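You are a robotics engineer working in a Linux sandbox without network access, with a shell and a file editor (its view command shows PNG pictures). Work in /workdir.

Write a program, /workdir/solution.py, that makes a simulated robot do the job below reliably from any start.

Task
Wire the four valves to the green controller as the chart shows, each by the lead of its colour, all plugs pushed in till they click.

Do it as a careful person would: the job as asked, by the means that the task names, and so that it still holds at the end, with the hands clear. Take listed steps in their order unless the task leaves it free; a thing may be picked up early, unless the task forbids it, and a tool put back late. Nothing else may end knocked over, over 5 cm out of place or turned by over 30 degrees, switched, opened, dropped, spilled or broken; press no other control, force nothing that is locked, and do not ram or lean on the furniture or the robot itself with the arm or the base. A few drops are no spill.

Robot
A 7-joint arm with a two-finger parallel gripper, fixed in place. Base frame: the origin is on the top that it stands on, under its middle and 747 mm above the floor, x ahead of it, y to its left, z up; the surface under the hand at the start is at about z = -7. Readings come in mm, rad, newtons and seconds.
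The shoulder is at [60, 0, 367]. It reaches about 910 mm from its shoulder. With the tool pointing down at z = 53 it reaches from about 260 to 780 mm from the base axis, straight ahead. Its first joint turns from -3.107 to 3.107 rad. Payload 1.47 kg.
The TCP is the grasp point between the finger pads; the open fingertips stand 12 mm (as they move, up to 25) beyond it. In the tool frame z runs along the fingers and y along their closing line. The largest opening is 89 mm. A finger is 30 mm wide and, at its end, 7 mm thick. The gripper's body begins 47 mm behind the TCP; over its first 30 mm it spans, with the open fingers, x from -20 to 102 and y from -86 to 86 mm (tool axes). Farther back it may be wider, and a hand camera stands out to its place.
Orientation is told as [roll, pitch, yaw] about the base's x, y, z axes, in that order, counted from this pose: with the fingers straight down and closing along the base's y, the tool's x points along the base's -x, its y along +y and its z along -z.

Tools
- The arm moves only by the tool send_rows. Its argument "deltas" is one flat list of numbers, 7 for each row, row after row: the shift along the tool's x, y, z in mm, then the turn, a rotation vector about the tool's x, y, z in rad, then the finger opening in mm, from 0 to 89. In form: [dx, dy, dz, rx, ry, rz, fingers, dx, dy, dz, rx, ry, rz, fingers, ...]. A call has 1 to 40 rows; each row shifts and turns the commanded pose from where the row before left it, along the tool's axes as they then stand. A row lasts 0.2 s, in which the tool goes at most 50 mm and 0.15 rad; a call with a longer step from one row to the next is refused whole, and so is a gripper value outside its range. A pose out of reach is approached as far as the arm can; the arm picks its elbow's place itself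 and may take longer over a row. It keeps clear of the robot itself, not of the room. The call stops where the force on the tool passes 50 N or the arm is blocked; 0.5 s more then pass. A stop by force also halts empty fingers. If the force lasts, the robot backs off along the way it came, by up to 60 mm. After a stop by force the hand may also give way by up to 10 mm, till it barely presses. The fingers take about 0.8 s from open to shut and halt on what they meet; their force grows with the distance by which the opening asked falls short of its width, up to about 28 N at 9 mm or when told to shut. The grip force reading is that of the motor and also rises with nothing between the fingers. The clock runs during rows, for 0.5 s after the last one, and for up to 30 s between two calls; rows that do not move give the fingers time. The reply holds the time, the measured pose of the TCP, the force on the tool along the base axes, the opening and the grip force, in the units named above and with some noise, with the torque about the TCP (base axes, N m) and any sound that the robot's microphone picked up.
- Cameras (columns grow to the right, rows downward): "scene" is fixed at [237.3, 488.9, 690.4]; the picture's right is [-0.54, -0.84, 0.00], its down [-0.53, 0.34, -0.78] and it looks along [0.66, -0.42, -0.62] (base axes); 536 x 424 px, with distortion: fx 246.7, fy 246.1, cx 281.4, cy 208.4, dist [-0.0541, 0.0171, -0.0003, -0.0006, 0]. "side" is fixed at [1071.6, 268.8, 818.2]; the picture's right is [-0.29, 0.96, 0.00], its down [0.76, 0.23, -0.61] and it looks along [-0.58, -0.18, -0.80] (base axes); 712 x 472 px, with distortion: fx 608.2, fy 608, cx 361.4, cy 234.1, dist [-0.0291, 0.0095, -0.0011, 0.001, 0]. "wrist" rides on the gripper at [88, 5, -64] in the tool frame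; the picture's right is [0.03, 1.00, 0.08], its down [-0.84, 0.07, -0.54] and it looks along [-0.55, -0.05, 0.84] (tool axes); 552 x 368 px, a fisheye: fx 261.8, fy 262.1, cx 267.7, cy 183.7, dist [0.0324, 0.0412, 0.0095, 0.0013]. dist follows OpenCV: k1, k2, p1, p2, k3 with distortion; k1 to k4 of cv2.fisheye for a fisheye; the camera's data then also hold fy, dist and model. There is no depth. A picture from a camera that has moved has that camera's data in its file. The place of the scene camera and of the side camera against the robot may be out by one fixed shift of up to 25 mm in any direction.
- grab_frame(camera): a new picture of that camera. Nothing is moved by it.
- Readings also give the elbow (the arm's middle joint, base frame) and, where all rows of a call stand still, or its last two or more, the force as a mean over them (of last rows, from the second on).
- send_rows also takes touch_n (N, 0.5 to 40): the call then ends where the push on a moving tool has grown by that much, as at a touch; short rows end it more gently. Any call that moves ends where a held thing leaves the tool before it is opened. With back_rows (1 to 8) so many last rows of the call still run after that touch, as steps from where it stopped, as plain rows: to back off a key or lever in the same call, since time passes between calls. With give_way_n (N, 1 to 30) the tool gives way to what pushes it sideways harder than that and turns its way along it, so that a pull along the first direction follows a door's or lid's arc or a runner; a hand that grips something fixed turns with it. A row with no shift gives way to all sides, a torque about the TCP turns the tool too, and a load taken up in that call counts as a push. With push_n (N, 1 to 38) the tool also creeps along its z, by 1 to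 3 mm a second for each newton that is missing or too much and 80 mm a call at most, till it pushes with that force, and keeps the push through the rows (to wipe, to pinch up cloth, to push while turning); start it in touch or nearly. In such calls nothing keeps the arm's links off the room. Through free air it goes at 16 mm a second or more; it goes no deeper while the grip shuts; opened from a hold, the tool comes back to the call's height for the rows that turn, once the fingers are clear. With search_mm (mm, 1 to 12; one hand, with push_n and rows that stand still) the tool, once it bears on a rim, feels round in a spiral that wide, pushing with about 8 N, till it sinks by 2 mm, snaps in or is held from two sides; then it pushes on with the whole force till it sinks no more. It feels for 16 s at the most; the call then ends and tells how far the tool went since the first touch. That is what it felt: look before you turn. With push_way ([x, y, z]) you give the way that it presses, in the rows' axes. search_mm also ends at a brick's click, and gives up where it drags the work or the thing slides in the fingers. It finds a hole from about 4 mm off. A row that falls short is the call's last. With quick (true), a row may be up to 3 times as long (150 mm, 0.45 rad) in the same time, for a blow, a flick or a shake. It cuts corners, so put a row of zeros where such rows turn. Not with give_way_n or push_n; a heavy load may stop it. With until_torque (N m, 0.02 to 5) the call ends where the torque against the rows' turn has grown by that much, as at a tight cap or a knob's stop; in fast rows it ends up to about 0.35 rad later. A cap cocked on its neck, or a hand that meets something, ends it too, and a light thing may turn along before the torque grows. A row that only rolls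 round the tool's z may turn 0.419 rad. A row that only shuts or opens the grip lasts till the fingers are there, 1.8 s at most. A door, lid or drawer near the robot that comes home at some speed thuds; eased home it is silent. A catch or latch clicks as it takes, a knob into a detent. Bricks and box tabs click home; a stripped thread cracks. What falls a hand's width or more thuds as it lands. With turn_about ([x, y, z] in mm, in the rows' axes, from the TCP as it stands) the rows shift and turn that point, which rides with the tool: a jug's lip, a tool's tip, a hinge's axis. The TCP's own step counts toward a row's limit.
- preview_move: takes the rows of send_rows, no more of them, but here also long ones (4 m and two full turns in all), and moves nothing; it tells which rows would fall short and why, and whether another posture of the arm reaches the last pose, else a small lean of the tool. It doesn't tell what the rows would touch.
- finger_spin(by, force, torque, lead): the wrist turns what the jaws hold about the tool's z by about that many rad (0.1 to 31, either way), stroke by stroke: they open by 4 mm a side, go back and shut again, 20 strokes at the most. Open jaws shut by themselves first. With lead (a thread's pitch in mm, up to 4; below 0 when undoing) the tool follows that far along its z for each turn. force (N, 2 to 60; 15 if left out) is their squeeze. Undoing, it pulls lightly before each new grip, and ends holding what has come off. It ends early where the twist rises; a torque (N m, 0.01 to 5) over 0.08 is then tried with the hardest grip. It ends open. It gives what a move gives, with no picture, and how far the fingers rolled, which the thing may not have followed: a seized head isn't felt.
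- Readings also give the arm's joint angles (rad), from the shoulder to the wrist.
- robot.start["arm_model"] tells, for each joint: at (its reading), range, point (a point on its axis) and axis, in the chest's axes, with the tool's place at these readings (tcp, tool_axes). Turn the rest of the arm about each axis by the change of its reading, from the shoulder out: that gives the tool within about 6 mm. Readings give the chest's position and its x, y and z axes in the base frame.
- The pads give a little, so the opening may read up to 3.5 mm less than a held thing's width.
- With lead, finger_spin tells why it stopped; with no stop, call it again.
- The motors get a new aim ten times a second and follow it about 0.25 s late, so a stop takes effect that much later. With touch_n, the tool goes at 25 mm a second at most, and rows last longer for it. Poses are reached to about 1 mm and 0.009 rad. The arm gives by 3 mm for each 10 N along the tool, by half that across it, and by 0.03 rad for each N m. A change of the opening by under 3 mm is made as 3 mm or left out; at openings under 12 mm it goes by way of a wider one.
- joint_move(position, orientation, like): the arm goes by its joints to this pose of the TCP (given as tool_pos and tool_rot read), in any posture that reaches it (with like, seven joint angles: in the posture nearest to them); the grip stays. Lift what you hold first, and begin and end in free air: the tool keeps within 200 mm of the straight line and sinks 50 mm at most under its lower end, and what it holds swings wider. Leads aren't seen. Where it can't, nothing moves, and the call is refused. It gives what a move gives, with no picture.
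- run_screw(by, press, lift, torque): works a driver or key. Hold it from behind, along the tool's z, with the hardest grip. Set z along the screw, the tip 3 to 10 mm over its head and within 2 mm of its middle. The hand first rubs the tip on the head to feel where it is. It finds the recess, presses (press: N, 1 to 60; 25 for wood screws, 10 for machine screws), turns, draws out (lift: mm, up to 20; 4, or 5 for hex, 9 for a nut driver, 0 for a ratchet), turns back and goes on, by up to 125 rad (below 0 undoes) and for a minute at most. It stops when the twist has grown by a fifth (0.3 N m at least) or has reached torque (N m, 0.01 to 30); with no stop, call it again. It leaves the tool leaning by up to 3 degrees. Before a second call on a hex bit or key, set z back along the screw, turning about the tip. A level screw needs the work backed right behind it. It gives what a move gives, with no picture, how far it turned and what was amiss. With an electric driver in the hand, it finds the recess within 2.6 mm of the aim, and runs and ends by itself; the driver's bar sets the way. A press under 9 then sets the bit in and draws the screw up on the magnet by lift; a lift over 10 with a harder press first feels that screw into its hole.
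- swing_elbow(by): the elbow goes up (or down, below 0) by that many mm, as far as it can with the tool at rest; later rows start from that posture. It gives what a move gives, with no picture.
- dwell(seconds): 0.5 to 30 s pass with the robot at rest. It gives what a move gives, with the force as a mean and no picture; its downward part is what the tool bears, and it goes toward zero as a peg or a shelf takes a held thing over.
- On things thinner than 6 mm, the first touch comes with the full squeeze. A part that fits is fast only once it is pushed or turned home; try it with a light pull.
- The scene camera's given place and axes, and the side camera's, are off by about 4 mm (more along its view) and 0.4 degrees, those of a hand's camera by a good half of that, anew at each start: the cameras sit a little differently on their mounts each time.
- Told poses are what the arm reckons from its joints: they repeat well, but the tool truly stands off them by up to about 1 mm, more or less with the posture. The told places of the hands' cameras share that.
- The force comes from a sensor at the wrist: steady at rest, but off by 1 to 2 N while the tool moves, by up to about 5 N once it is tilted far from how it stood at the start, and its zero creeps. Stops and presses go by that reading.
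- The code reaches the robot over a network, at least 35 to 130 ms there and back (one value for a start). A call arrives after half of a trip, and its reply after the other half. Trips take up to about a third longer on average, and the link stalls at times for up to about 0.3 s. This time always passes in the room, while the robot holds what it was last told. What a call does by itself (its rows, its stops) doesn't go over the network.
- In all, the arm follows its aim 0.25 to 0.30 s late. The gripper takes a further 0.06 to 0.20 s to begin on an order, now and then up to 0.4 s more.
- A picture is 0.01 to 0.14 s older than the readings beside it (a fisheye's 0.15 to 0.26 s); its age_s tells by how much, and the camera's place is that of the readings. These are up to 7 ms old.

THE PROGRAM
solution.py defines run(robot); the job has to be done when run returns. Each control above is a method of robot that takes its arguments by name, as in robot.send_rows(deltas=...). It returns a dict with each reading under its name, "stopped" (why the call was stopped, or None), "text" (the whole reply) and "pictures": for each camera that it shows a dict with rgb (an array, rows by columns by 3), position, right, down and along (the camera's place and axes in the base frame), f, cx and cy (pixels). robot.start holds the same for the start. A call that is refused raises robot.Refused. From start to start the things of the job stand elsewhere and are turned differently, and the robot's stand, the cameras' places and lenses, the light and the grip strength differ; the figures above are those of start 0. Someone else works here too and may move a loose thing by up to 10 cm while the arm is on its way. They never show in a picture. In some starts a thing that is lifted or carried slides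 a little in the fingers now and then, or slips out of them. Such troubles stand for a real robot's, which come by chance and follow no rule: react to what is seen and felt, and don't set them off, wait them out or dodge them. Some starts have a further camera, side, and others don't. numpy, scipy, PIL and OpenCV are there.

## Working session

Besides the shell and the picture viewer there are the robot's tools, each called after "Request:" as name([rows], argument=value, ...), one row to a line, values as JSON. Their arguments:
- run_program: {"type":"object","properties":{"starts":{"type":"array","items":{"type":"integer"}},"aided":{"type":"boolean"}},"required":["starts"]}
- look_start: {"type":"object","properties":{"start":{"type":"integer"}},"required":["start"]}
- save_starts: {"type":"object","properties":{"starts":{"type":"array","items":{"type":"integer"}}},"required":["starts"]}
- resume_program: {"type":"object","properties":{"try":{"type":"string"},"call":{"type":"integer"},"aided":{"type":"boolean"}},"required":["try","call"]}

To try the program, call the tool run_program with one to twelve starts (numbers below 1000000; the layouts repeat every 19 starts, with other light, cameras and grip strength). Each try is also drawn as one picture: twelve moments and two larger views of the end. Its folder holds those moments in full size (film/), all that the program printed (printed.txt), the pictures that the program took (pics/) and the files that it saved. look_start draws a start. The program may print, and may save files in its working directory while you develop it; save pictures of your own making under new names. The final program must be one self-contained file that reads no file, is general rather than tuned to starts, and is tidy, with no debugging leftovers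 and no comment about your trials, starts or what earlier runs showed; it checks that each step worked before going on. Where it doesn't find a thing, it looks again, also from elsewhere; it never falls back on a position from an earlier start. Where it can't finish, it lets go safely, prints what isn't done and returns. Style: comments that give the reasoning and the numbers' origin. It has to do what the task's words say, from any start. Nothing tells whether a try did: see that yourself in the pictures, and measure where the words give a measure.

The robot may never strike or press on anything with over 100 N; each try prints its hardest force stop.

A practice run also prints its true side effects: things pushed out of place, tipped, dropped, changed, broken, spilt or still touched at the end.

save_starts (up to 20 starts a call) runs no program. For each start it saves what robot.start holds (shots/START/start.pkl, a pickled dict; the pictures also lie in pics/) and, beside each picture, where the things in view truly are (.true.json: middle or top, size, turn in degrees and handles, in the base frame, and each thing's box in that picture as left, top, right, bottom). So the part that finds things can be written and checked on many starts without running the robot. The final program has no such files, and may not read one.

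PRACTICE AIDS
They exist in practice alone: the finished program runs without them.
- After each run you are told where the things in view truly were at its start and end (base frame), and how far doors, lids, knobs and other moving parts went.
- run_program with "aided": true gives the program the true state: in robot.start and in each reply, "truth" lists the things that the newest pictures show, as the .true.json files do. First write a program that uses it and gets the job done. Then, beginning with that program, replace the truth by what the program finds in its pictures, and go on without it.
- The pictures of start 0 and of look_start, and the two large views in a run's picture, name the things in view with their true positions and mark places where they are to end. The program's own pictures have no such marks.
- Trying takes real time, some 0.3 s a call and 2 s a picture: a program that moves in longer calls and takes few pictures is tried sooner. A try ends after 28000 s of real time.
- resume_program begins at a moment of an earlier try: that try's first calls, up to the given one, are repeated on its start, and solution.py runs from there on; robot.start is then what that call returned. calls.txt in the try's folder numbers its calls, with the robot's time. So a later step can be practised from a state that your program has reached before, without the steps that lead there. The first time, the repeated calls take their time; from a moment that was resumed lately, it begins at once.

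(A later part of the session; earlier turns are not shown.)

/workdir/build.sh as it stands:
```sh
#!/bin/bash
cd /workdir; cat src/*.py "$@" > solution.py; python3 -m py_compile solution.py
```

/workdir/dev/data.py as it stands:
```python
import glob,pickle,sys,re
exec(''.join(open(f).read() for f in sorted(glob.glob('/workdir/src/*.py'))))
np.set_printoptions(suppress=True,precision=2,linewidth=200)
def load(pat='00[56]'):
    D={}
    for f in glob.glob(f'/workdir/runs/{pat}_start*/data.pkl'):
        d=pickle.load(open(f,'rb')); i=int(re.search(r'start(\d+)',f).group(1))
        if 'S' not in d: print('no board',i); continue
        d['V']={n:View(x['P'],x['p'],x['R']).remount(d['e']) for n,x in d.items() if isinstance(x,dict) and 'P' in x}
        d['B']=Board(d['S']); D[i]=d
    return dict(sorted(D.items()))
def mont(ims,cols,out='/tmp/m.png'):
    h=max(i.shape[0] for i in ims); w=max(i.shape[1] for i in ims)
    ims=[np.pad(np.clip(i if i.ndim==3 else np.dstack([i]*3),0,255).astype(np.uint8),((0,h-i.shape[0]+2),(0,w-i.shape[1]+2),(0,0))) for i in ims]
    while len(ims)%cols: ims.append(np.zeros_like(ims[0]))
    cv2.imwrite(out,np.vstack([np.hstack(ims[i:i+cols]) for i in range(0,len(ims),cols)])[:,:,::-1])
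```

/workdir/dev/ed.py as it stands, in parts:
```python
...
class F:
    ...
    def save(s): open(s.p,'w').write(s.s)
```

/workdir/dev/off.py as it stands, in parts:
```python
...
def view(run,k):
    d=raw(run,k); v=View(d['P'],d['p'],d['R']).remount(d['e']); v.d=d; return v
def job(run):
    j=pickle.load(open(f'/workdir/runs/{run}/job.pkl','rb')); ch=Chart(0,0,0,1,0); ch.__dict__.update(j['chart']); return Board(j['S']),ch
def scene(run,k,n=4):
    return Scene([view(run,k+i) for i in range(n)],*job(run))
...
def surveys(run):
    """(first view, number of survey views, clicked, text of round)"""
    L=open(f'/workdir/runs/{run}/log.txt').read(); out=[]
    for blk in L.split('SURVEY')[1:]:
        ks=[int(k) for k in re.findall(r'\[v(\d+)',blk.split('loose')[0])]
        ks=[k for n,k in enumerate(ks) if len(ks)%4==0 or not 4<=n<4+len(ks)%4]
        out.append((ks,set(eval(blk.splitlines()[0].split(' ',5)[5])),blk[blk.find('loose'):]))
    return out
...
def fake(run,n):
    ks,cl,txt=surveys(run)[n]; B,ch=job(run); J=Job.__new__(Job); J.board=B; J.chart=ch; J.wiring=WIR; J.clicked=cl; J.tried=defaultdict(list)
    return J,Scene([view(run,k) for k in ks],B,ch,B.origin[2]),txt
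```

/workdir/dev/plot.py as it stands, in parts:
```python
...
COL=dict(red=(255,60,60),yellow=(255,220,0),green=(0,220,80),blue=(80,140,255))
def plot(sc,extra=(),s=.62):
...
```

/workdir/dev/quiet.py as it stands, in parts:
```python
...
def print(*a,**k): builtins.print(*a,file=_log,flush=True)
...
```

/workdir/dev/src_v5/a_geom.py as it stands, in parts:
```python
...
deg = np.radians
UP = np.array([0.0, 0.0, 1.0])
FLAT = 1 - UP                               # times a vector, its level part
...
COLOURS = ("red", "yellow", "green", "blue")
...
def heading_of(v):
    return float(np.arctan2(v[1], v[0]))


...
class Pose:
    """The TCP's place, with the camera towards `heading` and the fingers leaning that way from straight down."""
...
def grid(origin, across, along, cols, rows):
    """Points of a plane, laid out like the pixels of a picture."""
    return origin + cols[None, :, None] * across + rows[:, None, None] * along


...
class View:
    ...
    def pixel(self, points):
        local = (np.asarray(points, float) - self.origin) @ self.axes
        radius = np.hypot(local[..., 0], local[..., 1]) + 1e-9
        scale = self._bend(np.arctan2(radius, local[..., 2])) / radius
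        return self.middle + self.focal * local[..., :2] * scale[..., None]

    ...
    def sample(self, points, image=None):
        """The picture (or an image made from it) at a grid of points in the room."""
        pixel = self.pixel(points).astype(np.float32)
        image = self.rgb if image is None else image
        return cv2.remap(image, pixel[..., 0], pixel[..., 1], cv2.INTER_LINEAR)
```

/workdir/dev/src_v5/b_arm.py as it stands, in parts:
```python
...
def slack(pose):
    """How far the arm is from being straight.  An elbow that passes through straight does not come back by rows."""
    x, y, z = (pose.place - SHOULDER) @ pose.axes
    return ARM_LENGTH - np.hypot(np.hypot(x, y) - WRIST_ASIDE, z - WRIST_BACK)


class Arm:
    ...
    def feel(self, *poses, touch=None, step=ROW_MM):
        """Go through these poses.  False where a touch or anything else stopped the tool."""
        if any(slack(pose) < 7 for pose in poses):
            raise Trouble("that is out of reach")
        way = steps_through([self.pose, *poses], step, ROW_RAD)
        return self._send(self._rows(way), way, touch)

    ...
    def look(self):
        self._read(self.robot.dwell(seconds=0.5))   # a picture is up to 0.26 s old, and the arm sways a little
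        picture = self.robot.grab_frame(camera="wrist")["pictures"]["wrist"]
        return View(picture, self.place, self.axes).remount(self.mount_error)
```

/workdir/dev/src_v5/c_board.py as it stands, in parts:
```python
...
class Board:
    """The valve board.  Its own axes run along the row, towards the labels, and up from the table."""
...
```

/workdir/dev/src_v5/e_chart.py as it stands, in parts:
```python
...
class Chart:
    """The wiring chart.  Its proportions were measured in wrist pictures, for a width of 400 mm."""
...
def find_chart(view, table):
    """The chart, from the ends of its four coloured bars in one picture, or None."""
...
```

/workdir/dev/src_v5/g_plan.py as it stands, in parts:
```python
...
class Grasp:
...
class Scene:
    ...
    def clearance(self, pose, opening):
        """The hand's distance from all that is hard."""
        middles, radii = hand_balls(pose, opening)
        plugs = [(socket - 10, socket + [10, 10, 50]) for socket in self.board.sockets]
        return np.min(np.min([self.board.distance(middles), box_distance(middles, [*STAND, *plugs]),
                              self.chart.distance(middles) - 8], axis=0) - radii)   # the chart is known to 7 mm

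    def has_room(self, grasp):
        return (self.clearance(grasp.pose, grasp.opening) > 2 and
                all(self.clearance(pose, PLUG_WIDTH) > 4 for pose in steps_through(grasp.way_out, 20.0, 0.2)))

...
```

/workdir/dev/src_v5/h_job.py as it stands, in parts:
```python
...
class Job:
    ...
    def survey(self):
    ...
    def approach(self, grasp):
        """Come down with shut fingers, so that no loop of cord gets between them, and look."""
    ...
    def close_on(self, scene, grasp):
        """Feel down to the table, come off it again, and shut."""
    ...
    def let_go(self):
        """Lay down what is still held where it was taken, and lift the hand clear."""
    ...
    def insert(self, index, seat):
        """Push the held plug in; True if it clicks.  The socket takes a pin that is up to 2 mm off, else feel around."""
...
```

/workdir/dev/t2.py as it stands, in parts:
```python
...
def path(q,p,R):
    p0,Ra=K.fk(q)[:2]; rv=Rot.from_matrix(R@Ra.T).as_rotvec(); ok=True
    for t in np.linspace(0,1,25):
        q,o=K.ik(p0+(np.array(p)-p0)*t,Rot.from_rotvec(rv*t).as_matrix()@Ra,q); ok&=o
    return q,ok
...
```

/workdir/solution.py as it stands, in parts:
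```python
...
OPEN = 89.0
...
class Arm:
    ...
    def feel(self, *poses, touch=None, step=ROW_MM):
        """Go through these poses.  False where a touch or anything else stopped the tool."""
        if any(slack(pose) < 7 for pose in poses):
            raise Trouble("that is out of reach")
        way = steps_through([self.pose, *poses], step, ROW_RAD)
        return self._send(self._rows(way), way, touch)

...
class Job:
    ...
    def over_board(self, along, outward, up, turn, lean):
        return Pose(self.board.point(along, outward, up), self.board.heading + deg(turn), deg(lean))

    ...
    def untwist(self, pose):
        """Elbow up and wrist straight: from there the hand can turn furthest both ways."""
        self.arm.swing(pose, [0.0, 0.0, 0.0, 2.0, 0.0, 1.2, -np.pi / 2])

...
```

View /tmp/m.png

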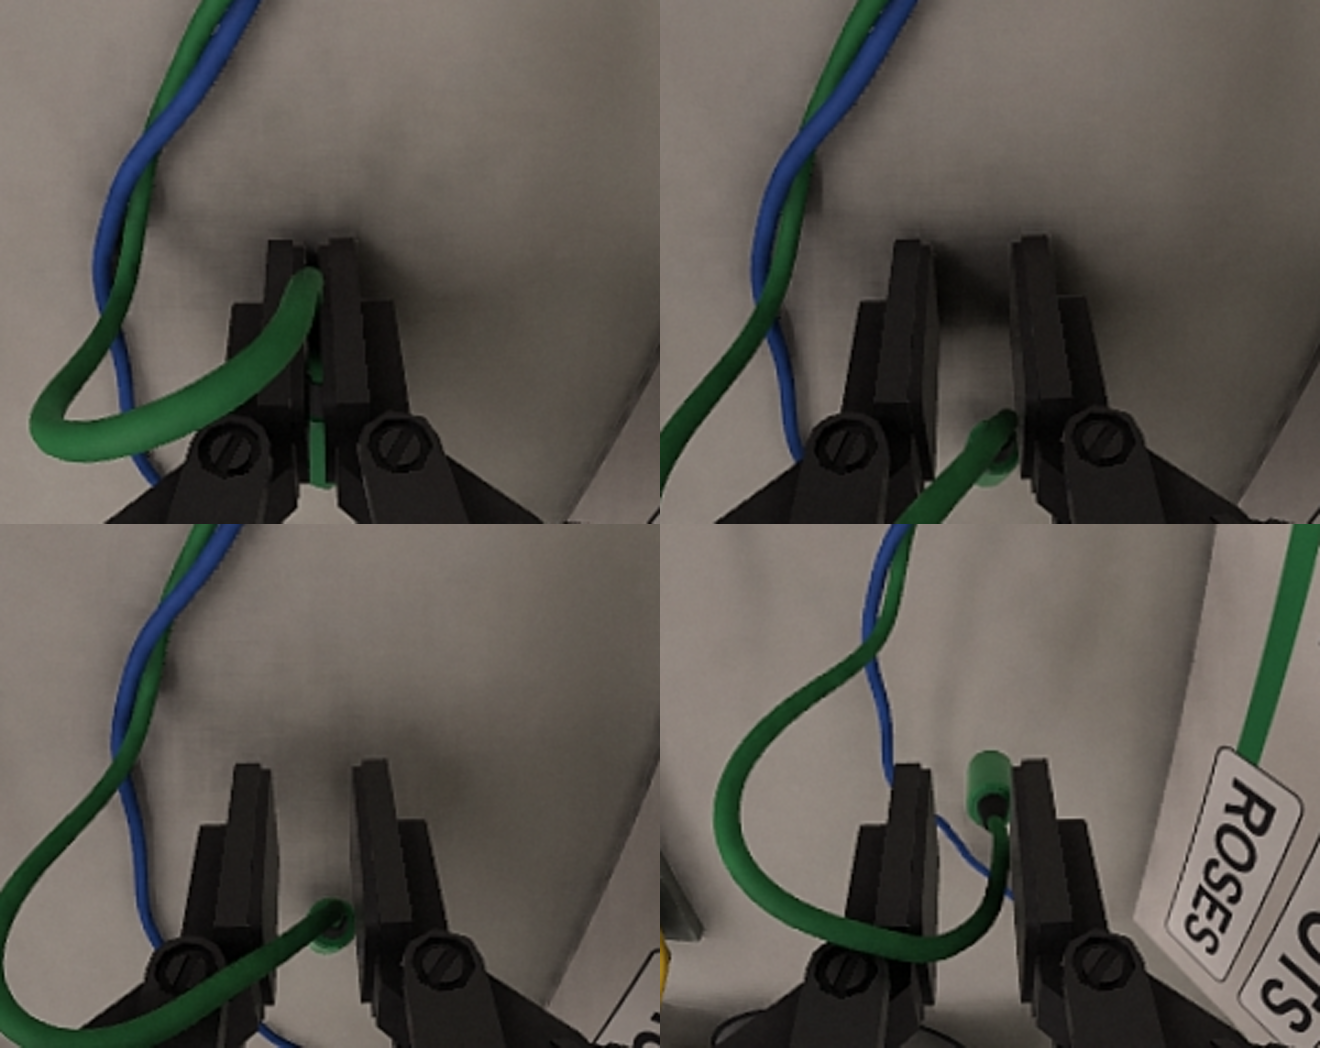

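```bash
cd /workdir && cat src/e_chart.py; cat dev/plot.py; grep -n "SURVEY" runs/014_start23/log.txt | head -20
```

```text
# ------------------------------------------------------------------- chart

class Chart:
    """The wiring chart.  Its proportions were measured in wrist pictures, for a width of 400 mm."""

    HALF_WIDTH, FACE, DEPTH, SLOPE = 200.0, 293.0, 186.0, deg(60)
    ROWS = (37.5, 86.3, 135.0, 183.7)   # the coloured bars, up the face from its foot
    BAR = (-119.3, 61.5)                # their ends, to the reader's right of the middle
    NUMBER, NAME = (-163.0, -123.0), (67.0, 179.0)   # the boxes at their ends, centred 9 mm higher

    def __init__(self, x, y, heading, scale, table):
        self.foot = np.array([x, y, table])
        self.scale = scale
        self.front = level(heading)
        self.right = np.cross(UP, self.front)
        self.rise = UP * np.sin(self.SLOPE) - self.front * np.cos(self.SLOPE)
        self.colours = ()

    def face(self, rights, rises):
        return grid(self.foot, self.right * self.scale, self.rise * self.scale,
                    np.asarray(rights, float), np.asarray(rises, float))

    def distance(self, points):
        """A lower bound of the distance from the wedge that the chart and its prop fill."""
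        off = points - self.foot
        return np.max([off @ np.cross(self.right, self.rise),
                       np.abs(off @ self.right) - self.HALF_WIDTH * self.scale,
                       -off @ self.front - self.DEPTH * self.scale,
                       off[..., 2] - self.FACE * self.rise[2] * self.scale], axis=0)

    def still_there(self, views):
        """Whether the lowest bar shows from end to end where it was."""
        bar = self.face(np.linspace(self.BAR[0] + 15, self.BAR[1] - 15, 10), self.ROWS[0] + np.arange(-4, 5, 2))
        return np.max([view.sample(bar, view.colours[self.colours[0]]) for view in views], axis=(0, 1)).min() > PLUG_COLOUR

    def blank_out(self, view):
        """Take the chart's colours out of a view, so that they do not pass for leads."""
        face = view.pixel(self.face(np.linspace(-180, 100, 12), np.linspace(15, self.FACE, 12))).astype(np.int32)
        rim = np.vstack([face[0], face[:, -1], face[-1, ::-1], face[::-1, 0]])
        for strength in view.colours.values():
            cv2.fillPoly(strength, [rim], 0)


def find_chart(view, table):
    """The chart, from the ends of its four coloured bars in one picture, or None."""
    candidates = []
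    for colour, strength in view.colours.items():
        bars = []
        for pixels in sorted(blobs(strength * view.brightness > 0.27, 60), key=len)[-4:]:
            middle = pixels.mean(0)
            way = np.linalg.svd(pixels - middle, full_matrices=False)[2][0]
            run = (pixels - middle) @ way
            ends = middle + np.outer([run.min(), run.max()], way)
            rays = view.ray(ends)
            bars.append((rays[:, 2].sum(), colour, ends if np.cross(*rays)[2] < 0 else ends[::-1]))
        candidates.append(bars)

    def misses(values, ends):
        return (view.pixel(Chart(*values, table).face(Chart.BAR, Chart.ROWS)) - ends).ravel()

    guesses = []
    for bars in itertools.product(*candidates):
        _, colours, ends = zip(*sorted(bars, key=lambda bar: bar[0]))   # the lowest first
        left, right = view.at_height(ends[0], table + Chart.ROWS[0] * np.sin(Chart.SLOPE))
        heading = heading_of(right - left) - np.pi / 2
        foot = left - Chart(0, 0, heading, 1, table).face(Chart.BAR, Chart.ROWS)[0, 0]
        values = [foot[0], foot[1], heading, 1.0]
        guesses.append((np.abs(misses(values, np.array(ends))).mean(), values, colours, np.array(ends)))
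    for _, values, colours, ends in sorted(guesses, key=lambda guess: guess[0])[:3]:
        fit = least_squares(misses, values, args=(ends,), x_scale=[100, 100, 1, 1], loss="soft_l1")
        if np.percentile(np.abs(fit.fun), 80) < 3 and 0.8 < fit.x[3] < 1.25:
            chart = Chart(*fit.x, table)
            chart.colours = colours
            return chart
    return None


def lettering(patch):
    """The dark print in a grey patch, cut to its box and brought to a common size, or None."""
    paper = cv2.morphologyEx(patch, cv2.MORPH_CLOSE, np.ones((21, 21)))   # wider than any stroke
    ink = paper - patch
    parts = [part for part in blobs(ink > 0.45 * np.percentile(ink, 97), 40)
             if part.min() > 0 and np.all(part.max(0) < np.array(patch.shape[::-1]) - 1) and np.ptp(part[:, 1]) > 10]
    if not parts:
        return None
    (left, top), (right, bottom) = np.vstack(parts).min(0), np.vstack(parts).max(0)
    ink = cv2.resize(ink[top:bottom + 1, left:right + 1], (64, 20), interpolation=cv2.INTER_AREA)
    ink = cv2.GaussianBlur(ink, (0, 0), 0.8).ravel()
    return unit(ink - ink.mean())


def pair_up(printed, labelled):
    """For each lettering on the chart, the index of the label (seen in several views) that is most like it."""
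    likeness = np.array([[max([a @ b for b in seen if a is not None and b is not None], default=0.0)
                          for seen in labelled] for a in printed])
    rows, labels = linear_sum_assignment(-likeness)
    # The same text correlates at over 0.9, different ones at under 0.7.  Three sure pairs settle the fourth.
    if np.sort(likeness[rows, labels])[1] < 0.8:
        raise Trouble("the chart's print does not match the labels")
    return labels


def read_wiring(chart, chart_view, board, board_views):
    """For each colour, the two sockets (their indices) that its row of the chart names."""
    def on_chart(span, sign):
        return [lettering(sign * chart_view.sample(chart.face(np.arange(*span, 0.5),
                                                              row + np.arange(27.5, -10, -0.5))).mean(2))
                for row in chart.ROWS]

    def on_board(index, half_width, outward, height):
        points = grid(board.point(*(SOCKET_PATTERN[index] * [1, 0, 0] + height * UP) * board.scale),
                      -board.along * board.scale, board.outward * board.scale,
                      np.arange(-half_width, half_width, 0.4), np.arange(*outward, 0.4))
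        return [lettering(view.sample(points).mean(2)) for view in board_views if view.shows(points).all()]

    # Names lie on the plate in front of the valves, numbers on the controller in front of its sockets.
    valves = pair_up(on_chart(chart.NAME, 1), [on_board(i, 33, (28, 49), 8) for i in VALVES])
    stations = pair_up(on_chart(chart.NUMBER, -1), [on_board(i, 14, (12, 40), 58) for i in STATIONS])
    return {colour: sorted([VALVES[valve], STATIONS[station]])
            for colour, valve, station in zip(chart.colours, valves, stations)}


from off import *
COL=dict(red=(255,60,60),yellow=(255,220,0),green=(0,220,80),blue=(80,140,255))
def plot(sc,extra=(),s=.62):
    B=sc.board; im=np.zeros((int(640*s),int(840*s),3),np.uint8)
    top=lambda l:(int((l[0]+420)*s),int((80-l[1])*s)); side=lambda l:(int((l[0]+420)*s),int((630-l[2])*s))
    for lo,hi in B.PARTS*B.scale:
        for f in (top,side): cv2.rectangle(im,f(lo),f(hi),(90,90,90))
    ch=sc.chart; cv2.line(im,top(B.local(ch.foot-ch.right*200*ch.scale)),top(B.local(ch.foot+ch.right*200*ch.scale)),(200,200,200))
    for c in COLOURS:
        for l in B.local(sc.cords[c]):
            for f in (top,side): cv2.circle(im,f(l),0,COL[c])
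        for p in sc.loose[c]: cv2.arrowedLine(im,top(B.local(p.middle-12*p.way)),top(B.local(p.middle+21*p.way)),COL[c],2,tipLength=.4)
    for p in extra:
        for f in (top,side): cv2.circle(im,f(B.local(p)),3,(255,255,255))
    return im
if __name__=='__main__':
    ims=[]
    for a in sys.argv[2:]:
        r,ns=a.split(':')
        for n in ns.split(','):
            J,sc,txt=fake(r,int(n)); m=re.search(r'approach \[([^\]]*)\]',txt)
            im=plot(sc,[np.array(m.group(1).split(),float)] if m else []); cv2.putText(im,f'{r[9:]}:{n}',(3,12),0,.4,(255,255,255)); ims.append(im)
    mont(ims,int(sys.argv[1]))
1:SURVEY call 28 t 40.0 []
29:SURVEY call 82 t 137.2 [3]
40:SURVEY call 115 t 198.5 [3]
66:SURVEY call 167 t 293.9 [0, 3]
79:SURVEY call 199 t 354.7 [0, 3]
90:SURVEY call 232 t 422.7 [0, 3]
115:SURVEY call 283 t 515.5 [0, 2, 3]
126:SURVEY call 315 t 576.7 [0, 2, 3]
152:SURVEY call 368 t 669.1 [0, 2, 3, 6]
180:SURVEY call 423 t 769.4 [0, 2, 3, 5, 6]
191:SURVEY call 455 t 829.6 [0, 2, 3, 5, 6]
216:SURVEY call 506 t 922.9 [0, 1, 2, 3, 5, 6]
227:SURVEY call 538 t 987.4 [0, 1, 2, 3, 5, 6]
239:SURVEY call 573 t 1056.1 [0, 1, 2, 3, 5, 6]
267:SURVEY call 628 t 1156.7 [0, 1, 2, 3, 4, 5, 6]
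278:SURVEY call 660 t 1218.4 [0, 1, 2, 3, 4, 5, 6]
289:SURVEY call 692 t 1279.7 [0, 1, 2, 3, 4, 5, 6]
300:SURVEY call 725 t 1340.0 [0, 1, 2, 3, 4, 5, 6]
311:SURVEY call 757 t 1401.7 [0, 1, 2, 3, 4, 5, 6]
343:SURVEY call 825 t 1513.0 [0, 1, 2, 3, 5, 6, 7]
```

```bash
cd /workdir && ./build.sh && cd dev && cat > /tmp/a.py <<'EOF'
import sys; sys.path.insert(0,'/workdir/dev')
from off import *
from plot import plot,COL
ims=[]
for n in (0,11):
    J,sc,txt=fake('014_start23',n); ch=sc.chart
    im=np.zeros((400,520,3),np.uint8)
    f=lambda p:(int(260+3*(-(p-ch.foot)@ch.right-200*ch.scale)),int(260-3*((p-ch.foot)@ch.front)))
    c=ch.foot-ch.right*200*ch.scale
    print(c,ch.right,ch.front)
    cv2.line(im,f(c),f(ch.foot),(200,200,200)); cv2.line(im,f(c),f(c-100*ch.front),(200,200,200))
    for col in COLOURS:
        for p in sc.cords[col]: cv2.circle(im,f(p),1,COL[col])
    ims+= [cv2.resize(plot(sc),(520,400)),im]
    ks=surveys('014_start23')[n][0]
    v=view('014_start23',ks[2]); px=v.pixel(c).astype(int); print(px)
    g=grid(c,-ch.right,-ch.front,(np.arange(520)-260)/3,(np.arange(400)-260)/3)
    ims.append(v.sample(g).astype(np.uint8))
mont(ims,3)
EOF
python3 /tmp/a.py; sed -n 216,240p ../runs/014_start23/log.txt | grep -v "\[v"
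```

```text
[762.12 -10.38  -7.  ] [-0.8 -0.6  0. ] [-0.6  0.8  0. ]
[350  62]
[762.12 -10.38  -7.  ] [-0.8 -0.6  0. ] [-0.6  0.8  0. ]
[350  61]
SURVEY call 506 t 922.9 [0, 1, 2, 3, 5, 6]
  loose {'r': [], 'y': [], 'g': [], 'b': [(332, -86, 0, -177), (868, -147, 0, 7)]}
lay? blue 6 True
  approach [380. -83.  -7.] [187.   0.] 16 -1
  closed [380. -83.  -7.] [187.   0.] 16 -1 0.2 3.6
laid out [334. -92. 201.]
SURVEY call 538 t 987.4 [0, 1, 2, 3, 5, 6]
  loose {'r': [], 'y': [], 'g': [], 'b': [(252, -90, 0, -158), (781, -148, 0, -10)]}
lay? blue 6 True
  approach [297. -71.  -7.] [202.   0.] 16 -1
  closed [297. -71.  -7.] [202.   0.] 16 -1 0.0 3.6
laid out [346. -49. 200.]
SURVEY call 573 t 1056.1 [0, 1, 2, 3, 5, 6]
```

View /tmp/m.png

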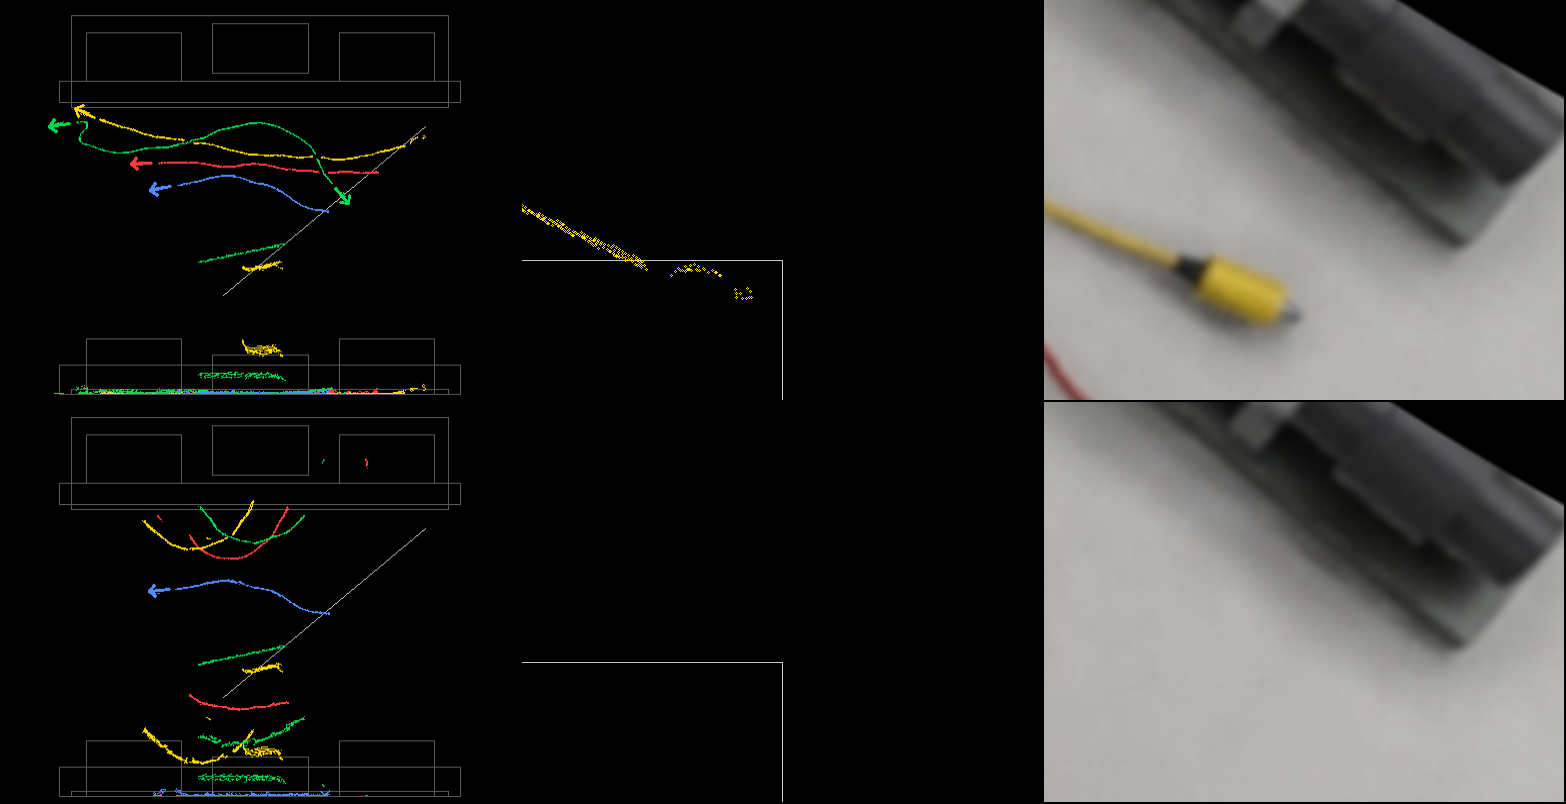

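```bash
cd /workdir/dev && python3 - <<'EOF'
from off import *
r='014_start23'; j=pickle.load(open(f'/workdir/runs/{r}/job.pkl','rb')); B,_=job(r)
ch=find_chart(view(r,9),B.origin[2]); j['chart']=ch.__dict__; pickle.dump(j,open(f'/workdir/runs/{r}/job.pkl','wb'))
EOF
python3 /tmp/a.py
```

```text
[ 653.86 -143.24   -7.  ] [-0.99 -0.15  0.  ] [-0.15  0.99  0.  ]
[261 161]
[ 653.86 -143.24   -7.  ] [-0.99 -0.15  0.  ] [-0.15  0.99  0.  ]
[261 160]
```

View /tmp/m.png

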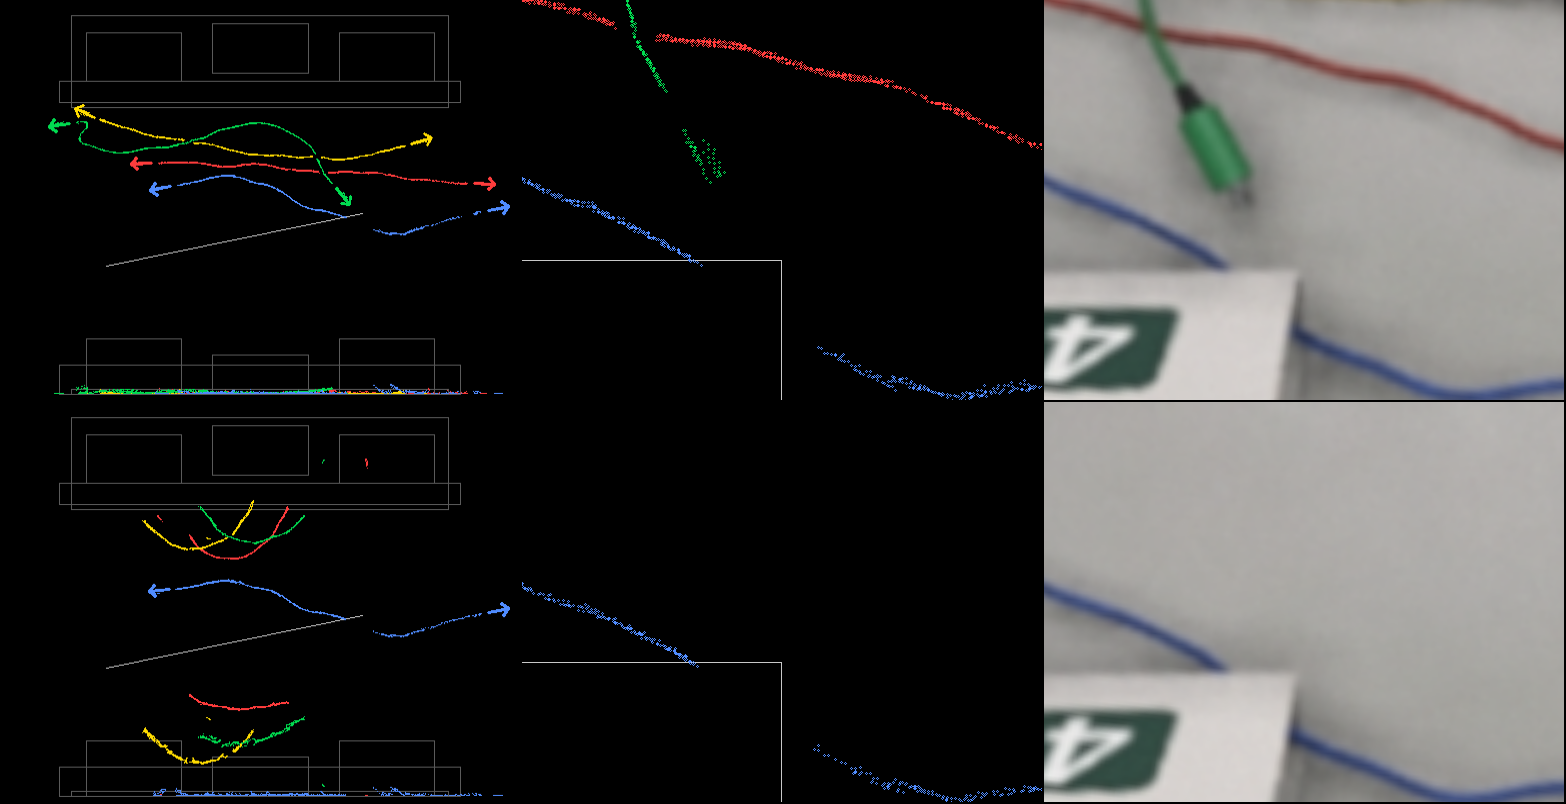

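```bash
cd /workdir && cat > dev/t_free.py <<'EOF'

def run(robot):
    import pickle
    from PIL import Image
    np.set_printoptions(suppress=True,precision=1,linewidth=200)
    J=Job(robot); arm=J.arm; j=pickle.load(open('/workdir/runs/014_start23/job.pkl','rb'))
    J.board=Board(j['S']); arm.mount_error=j['e']; ch=J.chart=Chart(0,0,0,1,0); ch.__dict__.update(j['chart']); J.wiring=j['wiring']; J.clicked={0,1,2,3,5,6}; J.table_heights=[-7.0]
    k=[0]
    def shot():
        v=arm.look(); g=grid(c,-ch.right,-ch.front,(np.arange(400)-200)/2,(np.arange(300)-180)/2)
        Image.fromarray(v.sample(g).astype(np.uint8)).save(f'p{k[0]:02d}.png')
        Image.fromarray(v.rgb.astype(np.uint8)).save(f'w{k[0]:02d}.png')
        print(k[0],(arm.place-c)@-ch.right//1,(arm.place-c)@ch.front//1,arm.force,arm.width); k[0]+=1
    c=ch.foot-ch.right*200*ch.scale; out=-ch.right
    P=lambda a,b,z=0:c+a*out+b*ch.front+z*UP
    sc=J.survey()
    cord=sc.cords['blue']; h=cord[np.linalg.norm(cord-P(-75,22),axis=1).argmin()]; h=h*FLAT-7*UP
    g=Grasp(h,heading_of(P(-25,0)-h),0.0,16.0,1,22)
    print(h,sc.clearance(g.pose,16),sc.has_room(g))
    J.approach(g); J.close_on(sc,g); shot()
    hd=heading_of(out)
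    arm.feel(Pose(P(-50,30,30),hd-deg(45),0),Pose(P(-20,35,30),hd-deg(60),0),touch=5); shot()
    arm.feel(Pose(P(10,25,30),hd-deg(90),0),touch=5); shot()
    for a in (20,30,40,50,60,70,80):
        arm.feel(Pose(P(a,25-a/3,28),hd-deg(90+a),0),touch=5); shot()
    J.way_back=[]; J.way_out=[]; J.let_go()
EOF
python3 - <<'EOF'
import sys; sys.path.insert(0,'/workdir/dev')
from off import *
J,sc,txt=fake('014_start23',11); ch=sc.chart
c=ch.foot-ch.right*200*ch.scale; out=-ch.right; hd=heading_of(out)
P=lambda a,b,z=0:c+a*out+b*ch.front+z*UP
for p in [Pose(P(-75,22,25),hd-deg(24),0),Pose(P(-50,30,30),hd-deg(45),0),Pose(P(-20,35,30),hd-deg(60),0),Pose(P(10,25,30),hd-deg(90),0)]+[Pose(P(a,25-a/3,28),hd-deg(90+a),0) for a in (20,40,60,80)]:
    print(round(sc.clearance(p,4)),round(sc.clearance(replace(p,heading=p.heading+np.pi),4)),round(sc.clearance(replace(p,heading=hd),4)),round(slack(p)))
EOF
```

```text
-3 0 0 181
-18 8 9 162
-13 12 14 136
-30 4 5 105
-48 -1 -2 93
-40 14 10 72
-24 18 18 52
-3 30 22 31
```

```bash
cd /workdir && sed -i 's/g=Grasp(h,heading_of(P(-25,0)-h),0.0,16.0,1,22)/g=Grasp(h,heading_of(P(-25,0)-h)+np.pi,0.0,16.0,1,22); g.side=int(np.sign(g.pose.axes[:,1]@ch.front))/; s/hd=heading_of(out)$/hd=heading_of(out)+np.pi/' dev/t_free.py && ./build.sh dev/t_free.py
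```

```text
(no output)
```

Request:
resume_program(try="014_start23", call=506)

```text
start 23: the program ran to its end; ended at 1003 s after 55 calls; force stops 0; side effects: none; picture: runs/017_start23/film.png
truly, at the start (base frame, mm): red lead middle [577.0, -72.0, -5.0]; red plug middle [852.0, -107.0, 0.0], turned -93.0 degrees; red plug middle [302.0, -46.0, 0.0], turned 14.0 degrees; blue lead middle [601.0, -129.0, -3.0]; blue plug middle [872.0, -146.0, 0.0], turned -83.0 degrees; blue plug middle [330.0, -87.0, 0.0], turned 98.0 degrees; yellow lead middle [482.0, -28.0, -5.0]; yellow plug middle [754.0, -32.0, 0.0], turned -75.0 degrees; yellow plug middle [215.0, 38.0, 0.0], turned -110.0 degrees; green lead middle [400.0, -16.0, -3.0]; green plug middle [624.0, -115.0, 0.0], turned 131.0 degrees; green plug middle [173.0, 23.0, 1.0], turned 133.0 degrees; wiring chart middle [461.0, -275.0, 126.0], turned -171.0 degrees
truly, at the end (base frame, mm): red lead middle [448.0, 38.0, 142.0]; red plug middle [556.0, 124.0, 63.0], turned -90.0 degrees; red plug middle [343.0, 130.0, 89.0], turned 127.0 degrees; blue lead middle [716.0, -119.0, -2.0]; blue plug middle [862.0, -152.0, 0.0], turned -54.0 degrees; blue plug middle [566.0, -40.0, 0.0], turned 111.0 degrees; yellow lead middle [382.0, 44.0, 95.0]; yellow plug middle [484.0, 127.0, 63.0], turned -93.0 degrees; yellow plug middle [254.0, 134.0, 89.0], turned 137.0 degrees; green lead middle [504.0, 51.0, 106.0]; green plug middle [661.0, 113.0, 89.0], turned -128.0 degrees; green plug middle [448.0, 129.0, 63.0], turned 61.0 degrees; wiring chart middle [502.0, -270.0, 126.0], turned -175.0 degrees
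[ 576.5 -133.6   -7. ] -5.380920882538973 False
0 -75.0 20.0 [-0.7 -0.8  0.3] 3.6
1 -20.0 34.0 [-1.2 -1.1 -0.3] 3.6
2 9.0 25.0 [-1.4 -0.7  0. ] 3.6
3 19.0 18.0 [-0.6 -0.6  0.1] 3.6
4 30.0 15.0 [-1.1 -0.8 -0. ] 3.6
5 39.0 12.0 [-0.8 -0.7  0. ] 3.6
6 49.0 8.0 [-1.5 -1.1  0. ] 3.6
7 60.0 4.0 [-1.1 -1.2  0. ] 3.6
8 68.0 1.0 [-1.3 -0.9  0.1] 3.6
9 81.0 -2.0 [-0.6 -0.9 -0.1] 3.6
```

```bash
cd /workdir/runs/017_start23 && python3 -c "
import cv2,numpy as np
ims=[cv2.imread(f'p{k:02d}.png') for k in (0,1,2,3,4,5,7,9)]
cv2.imwrite('/tmp/m.png',np.vstack([np.hstack(ims[:4]),np.hstack(ims[4:])]))"
```

```text
(no output)
```

View /tmp/m.png

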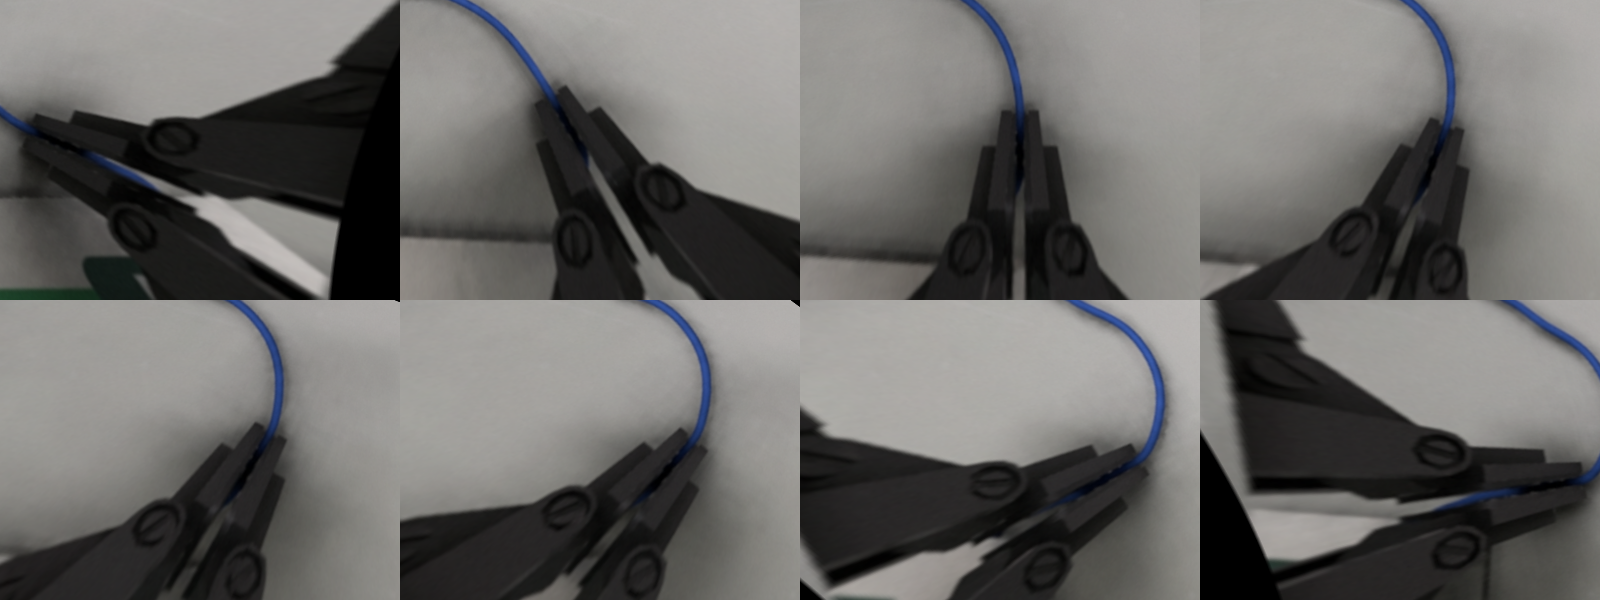

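```bash
cd /workdir && ls runs/014_start23/film | head -30; ls shots | head -50; python3 -c "
import cv2,numpy as np,glob
fs=sorted(glob.glob('shots/*/pics/*side.png'))[:3]+sorted(glob.glob('shots/*/pics/*scene.png'))[:1]
ims=[cv2.resize(cv2.imread(f),(712,472)) for f in fs]
cv2.imwrite('/tmp/m.png',np.vstack([np.hstack(ims[:2]),np.hstack(ims[2:])]))"
```

```text
00_0s.png
01_72s.png
02_161s.png
03_253s.png
04_482s.png
05_739s.png
06_1014s.png
07_1390s.png
08_1907s.png
09_2231s.png
10_2603s.png
11_2910s.png
0
1
10
11
12
13
14
16
17
18
19
2
3
4
5
6
7
8
9
```

View /tmp/m.png

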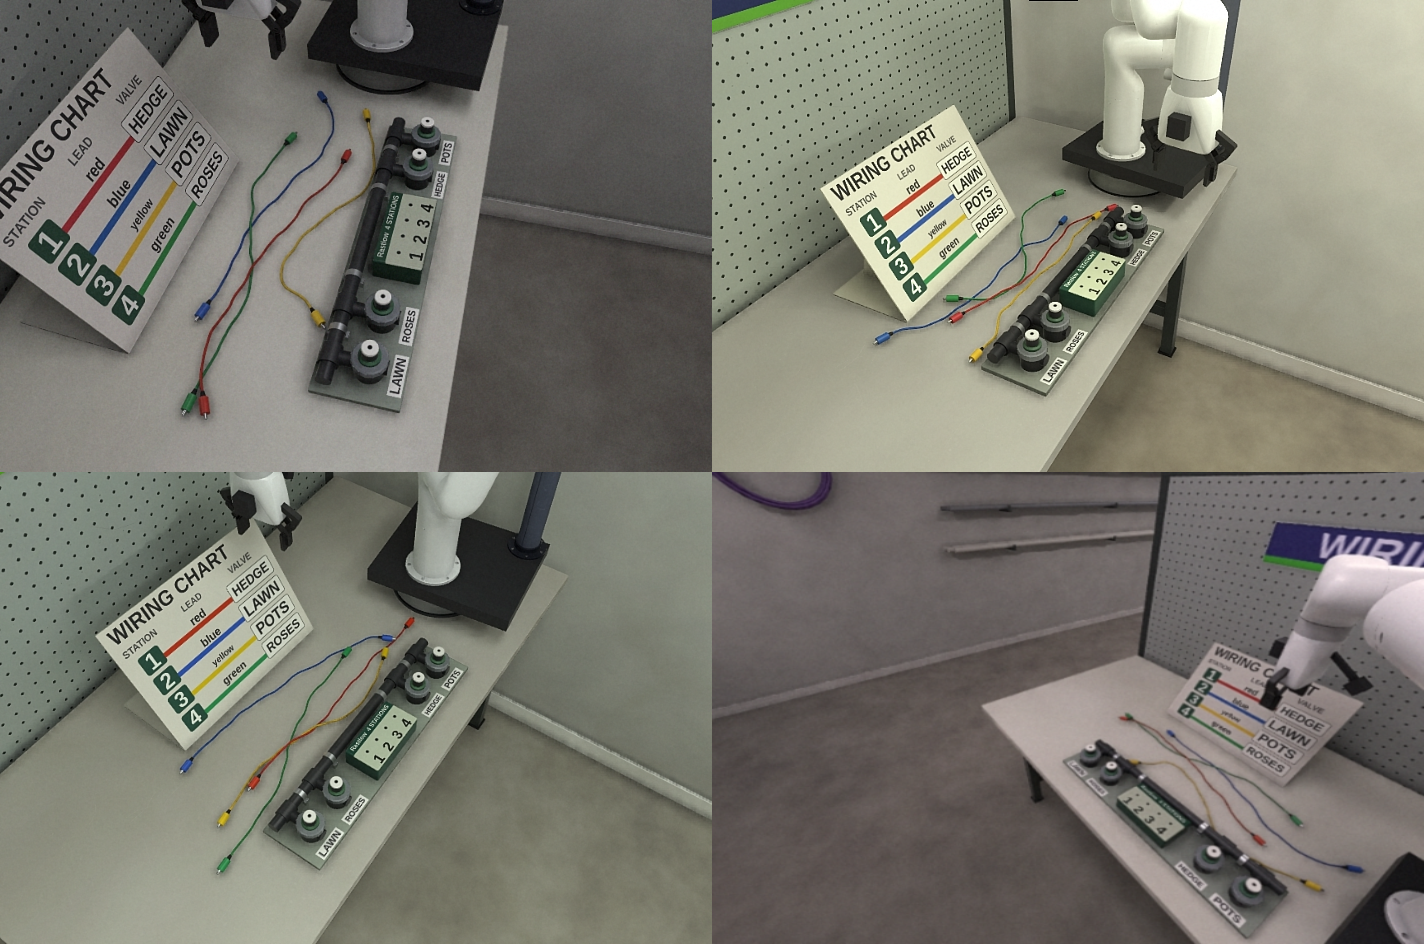

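View /workdir/runs/014_start23/film.png

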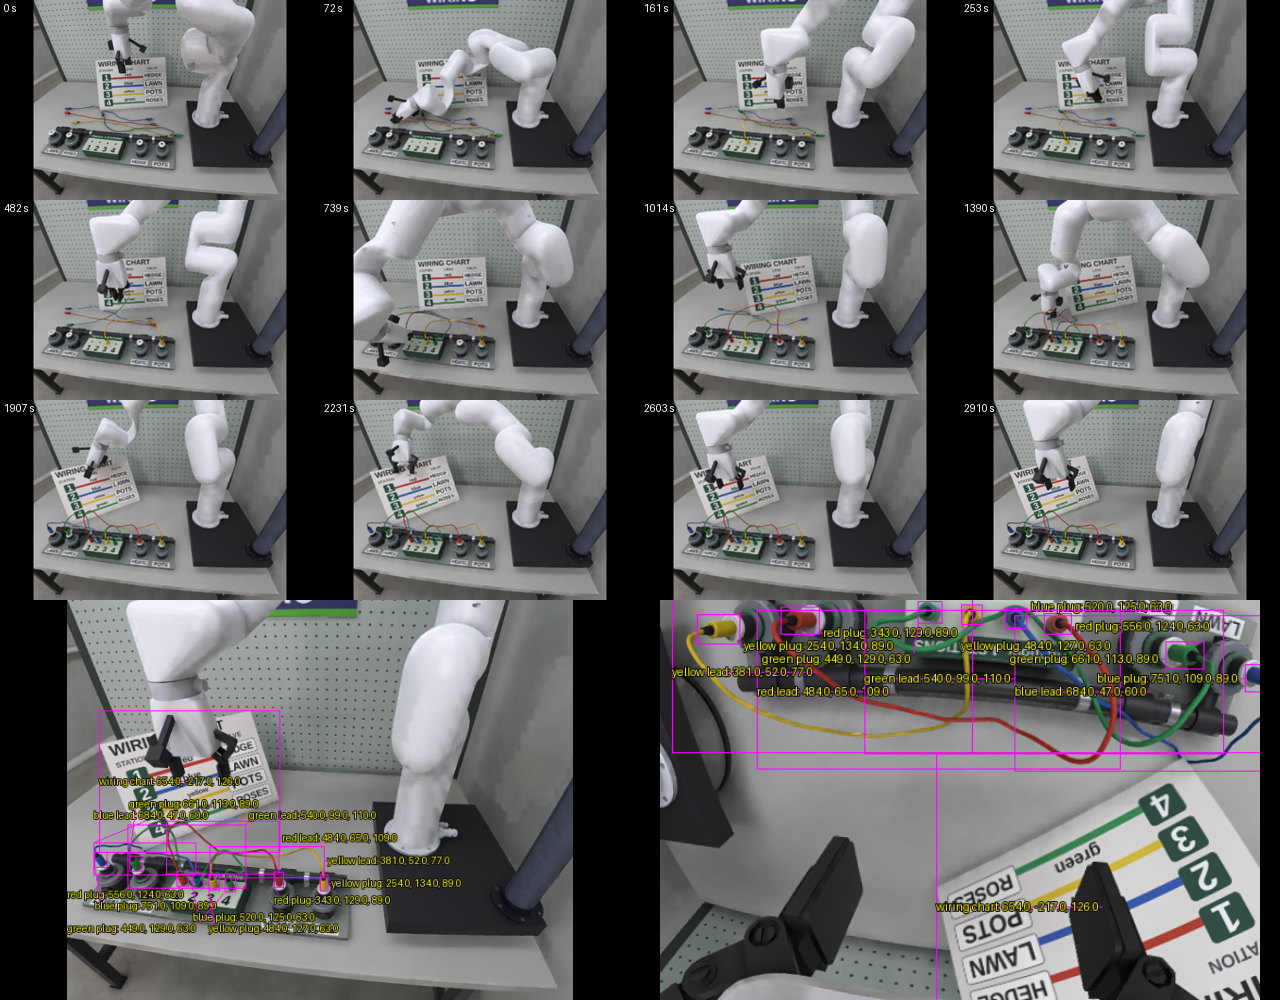

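```bash
cd /workdir && ls dev runs; grep -l "top\b\|FACE" dev/t_*.py
```

```text
dev:
base.py
collect1.py
collect2.py
crop.py
data.py
debug.py
ed.py
evalplug.py
evalplug2.py
mont.py
off.py
old_arm.py
picks.py
plan_all.py
plot.py
post.py
push2.py
pushes.py
quiet.py
src_v3
src_v4
src_v5
sum.sh
t1.py
t2.py
t3.py
t_blue.py
t_drop.py
t_free.py
t_probe.py
tr.sh
x.py

runs:
002_start0
003_start0
004_start0
005_start1
005_start2
005_start3
005_start4
005_start5
005_start6
006_start0
006_start10
006_start11
006_start12
006_start13
006_start14
006_start16
006_start17
006_start18
006_start7
006_start8
006_start9
007_start0
007_start18
007_start6
008_start0
008_start16
008_start3
008_start8
009_start0
009_start10
009_start4
009_start9
010_start0
010_start10
010_start4
011_start1
011_start2
011_start5
011_start6
011_start7
011_start9
012_start11
012_start12
012_start13
013_start22
013_start27
013_start29
013_start33
013_start35
013_start36
013_start37
013_start38
014_start23
014_start30
014_start31
014_start32
014_start33
014_start36
014_start48
014_start56
015_start20
015_start21
015_start24
015_start25
015_start26
015_start28
015_start31
015_start32
016_start24
017_start23
```

```bash
cd /workdir && cat > dev/t_pre.py <<'EOF'

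def setup(robot):
    import pickle
    np.set_printoptions(suppress=True,precision=1,linewidth=200)
    J=Job(robot); arm=J.arm; j=pickle.load(open('/workdir/runs/014_start23/job.pkl','rb'))
    J.board=Board(j['S']); arm.mount_error=j['e']; ch=J.chart=Chart(0,0,0,1,0); ch.__dict__.update(j['chart']); J.wiring=j['wiring']; J.clicked={0,1,2,3,5,6}; J.table_heights=[-7.0]
    k=[0]; c=ch.foot-ch.right*200*ch.scale; out=-ch.right
    def shot():
        from PIL import Image
        v=arm.look()
        Image.fromarray(v.rgb.astype(np.uint8)).save(f'w{k[0]:02d}.png')
        print(k[0],(arm.place-c)@-ch.right//1,(arm.place-c)@ch.front//1,arm.force,arm.width); k[0]+=1
    return J,arm,ch,shot,lambda a,b,z=0:c+a*out+b*ch.front+z*UP,heading_of(out)
EOF
cat > dev/t_free.py <<'EOF'

def run(robot):
    J,arm,ch,shot,P,hd=setup(robot)
    arm.opening=OPEN
    start=J.over_board(80,-150,250,0,0); arm.feel(start); J.untwist(start)
    arm.feel(Pose(P(90,20,200),hd+np.pi,0),touch=None)
    arm.feel(Pose(P(125,0,60),hd+np.pi,0),touch=4); shot()
    arm.feel(Pose(P(90,20,200),hd+np.pi,0),touch=None)
    arm.feel(Pose(P(60,40,200),hd,0),touch=None)
    arm.feel(Pose(P(45,0,70),hd,deg(-10)),Pose(P(30,0,30),hd,deg(-20)),touch=4); shot()
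EOF
./build.sh dev/t_pre.py dev/t_free.py; sed -i 's/slack(pose) < 7 for/slack(pose) < -50 for/' solution.py
```

```text
(no output)
```

Request:
resume_program(try="014_start23", call=506)

```text
start 23: the program ran to its end; ended at 952 s after 11 calls; force stops 0; side effects: none; picture: runs/018_start23/film.png
truly, at the start (base frame, mm): red lead middle [577.0, -72.0, -5.0]; red plug middle [852.0, -107.0, 0.0], turned -93.0 degrees; red plug middle [302.0, -46.0, 0.0], turned 14.0 degrees; blue lead middle [601.0, -129.0, -3.0]; blue plug middle [872.0, -146.0, 0.0], turned -83.0 degrees; blue plug middle [330.0, -87.0, 0.0], turned 98.0 degrees; yellow lead middle [482.0, -28.0, -5.0]; yellow plug middle [754.0, -32.0, 0.0], turned -75.0 degrees; yellow plug middle [215.0, 38.0, 0.0], turned -110.0 degrees; green lead middle [400.0, -16.0, -3.0]; green plug middle [624.0, -115.0, 0.0], turned 131.0 degrees; green plug middle [173.0, 23.0, 1.0], turned 133.0 degrees; wiring chart middle [461.0, -275.0, 126.0], turned -171.0 degrees
truly, at the end (base frame, mm): red lead middle [448.0, 38.0, 142.0]; red plug middle [556.0, 124.0, 63.0], turned -90.0 degrees; red plug middle [343.0, 130.0, 89.0], turned 127.0 degrees; blue lead middle [600.0, -130.0, -3.0]; blue plug middle [872.0, -146.0, 0.0], turned -83.0 degrees; blue plug middle [328.0, -87.0, 0.0], turned 94.0 degrees; yellow lead middle [382.0, 44.0, 95.0]; yellow plug middle [484.0, 127.0, 63.0], turned -93.0 degrees; yellow plug middle [254.0, 134.0, 89.0], turned 137.0 degrees; green lead middle [504.0, 51.0, 106.0]; green plug middle [661.0, 113.0, 89.0], turned -128.0 degrees; green plug middle [448.0, 129.0, 63.0], turned 61.0 degrees; wiring chart middle [461.0, -275.0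, 126.0], turned -171.0 degrees
0 99.0 14.0 [-0.6 -0.8  0.1] 88.8
1 31.0 1.0 [-0.5 -0.8  0. ] 88.8
```

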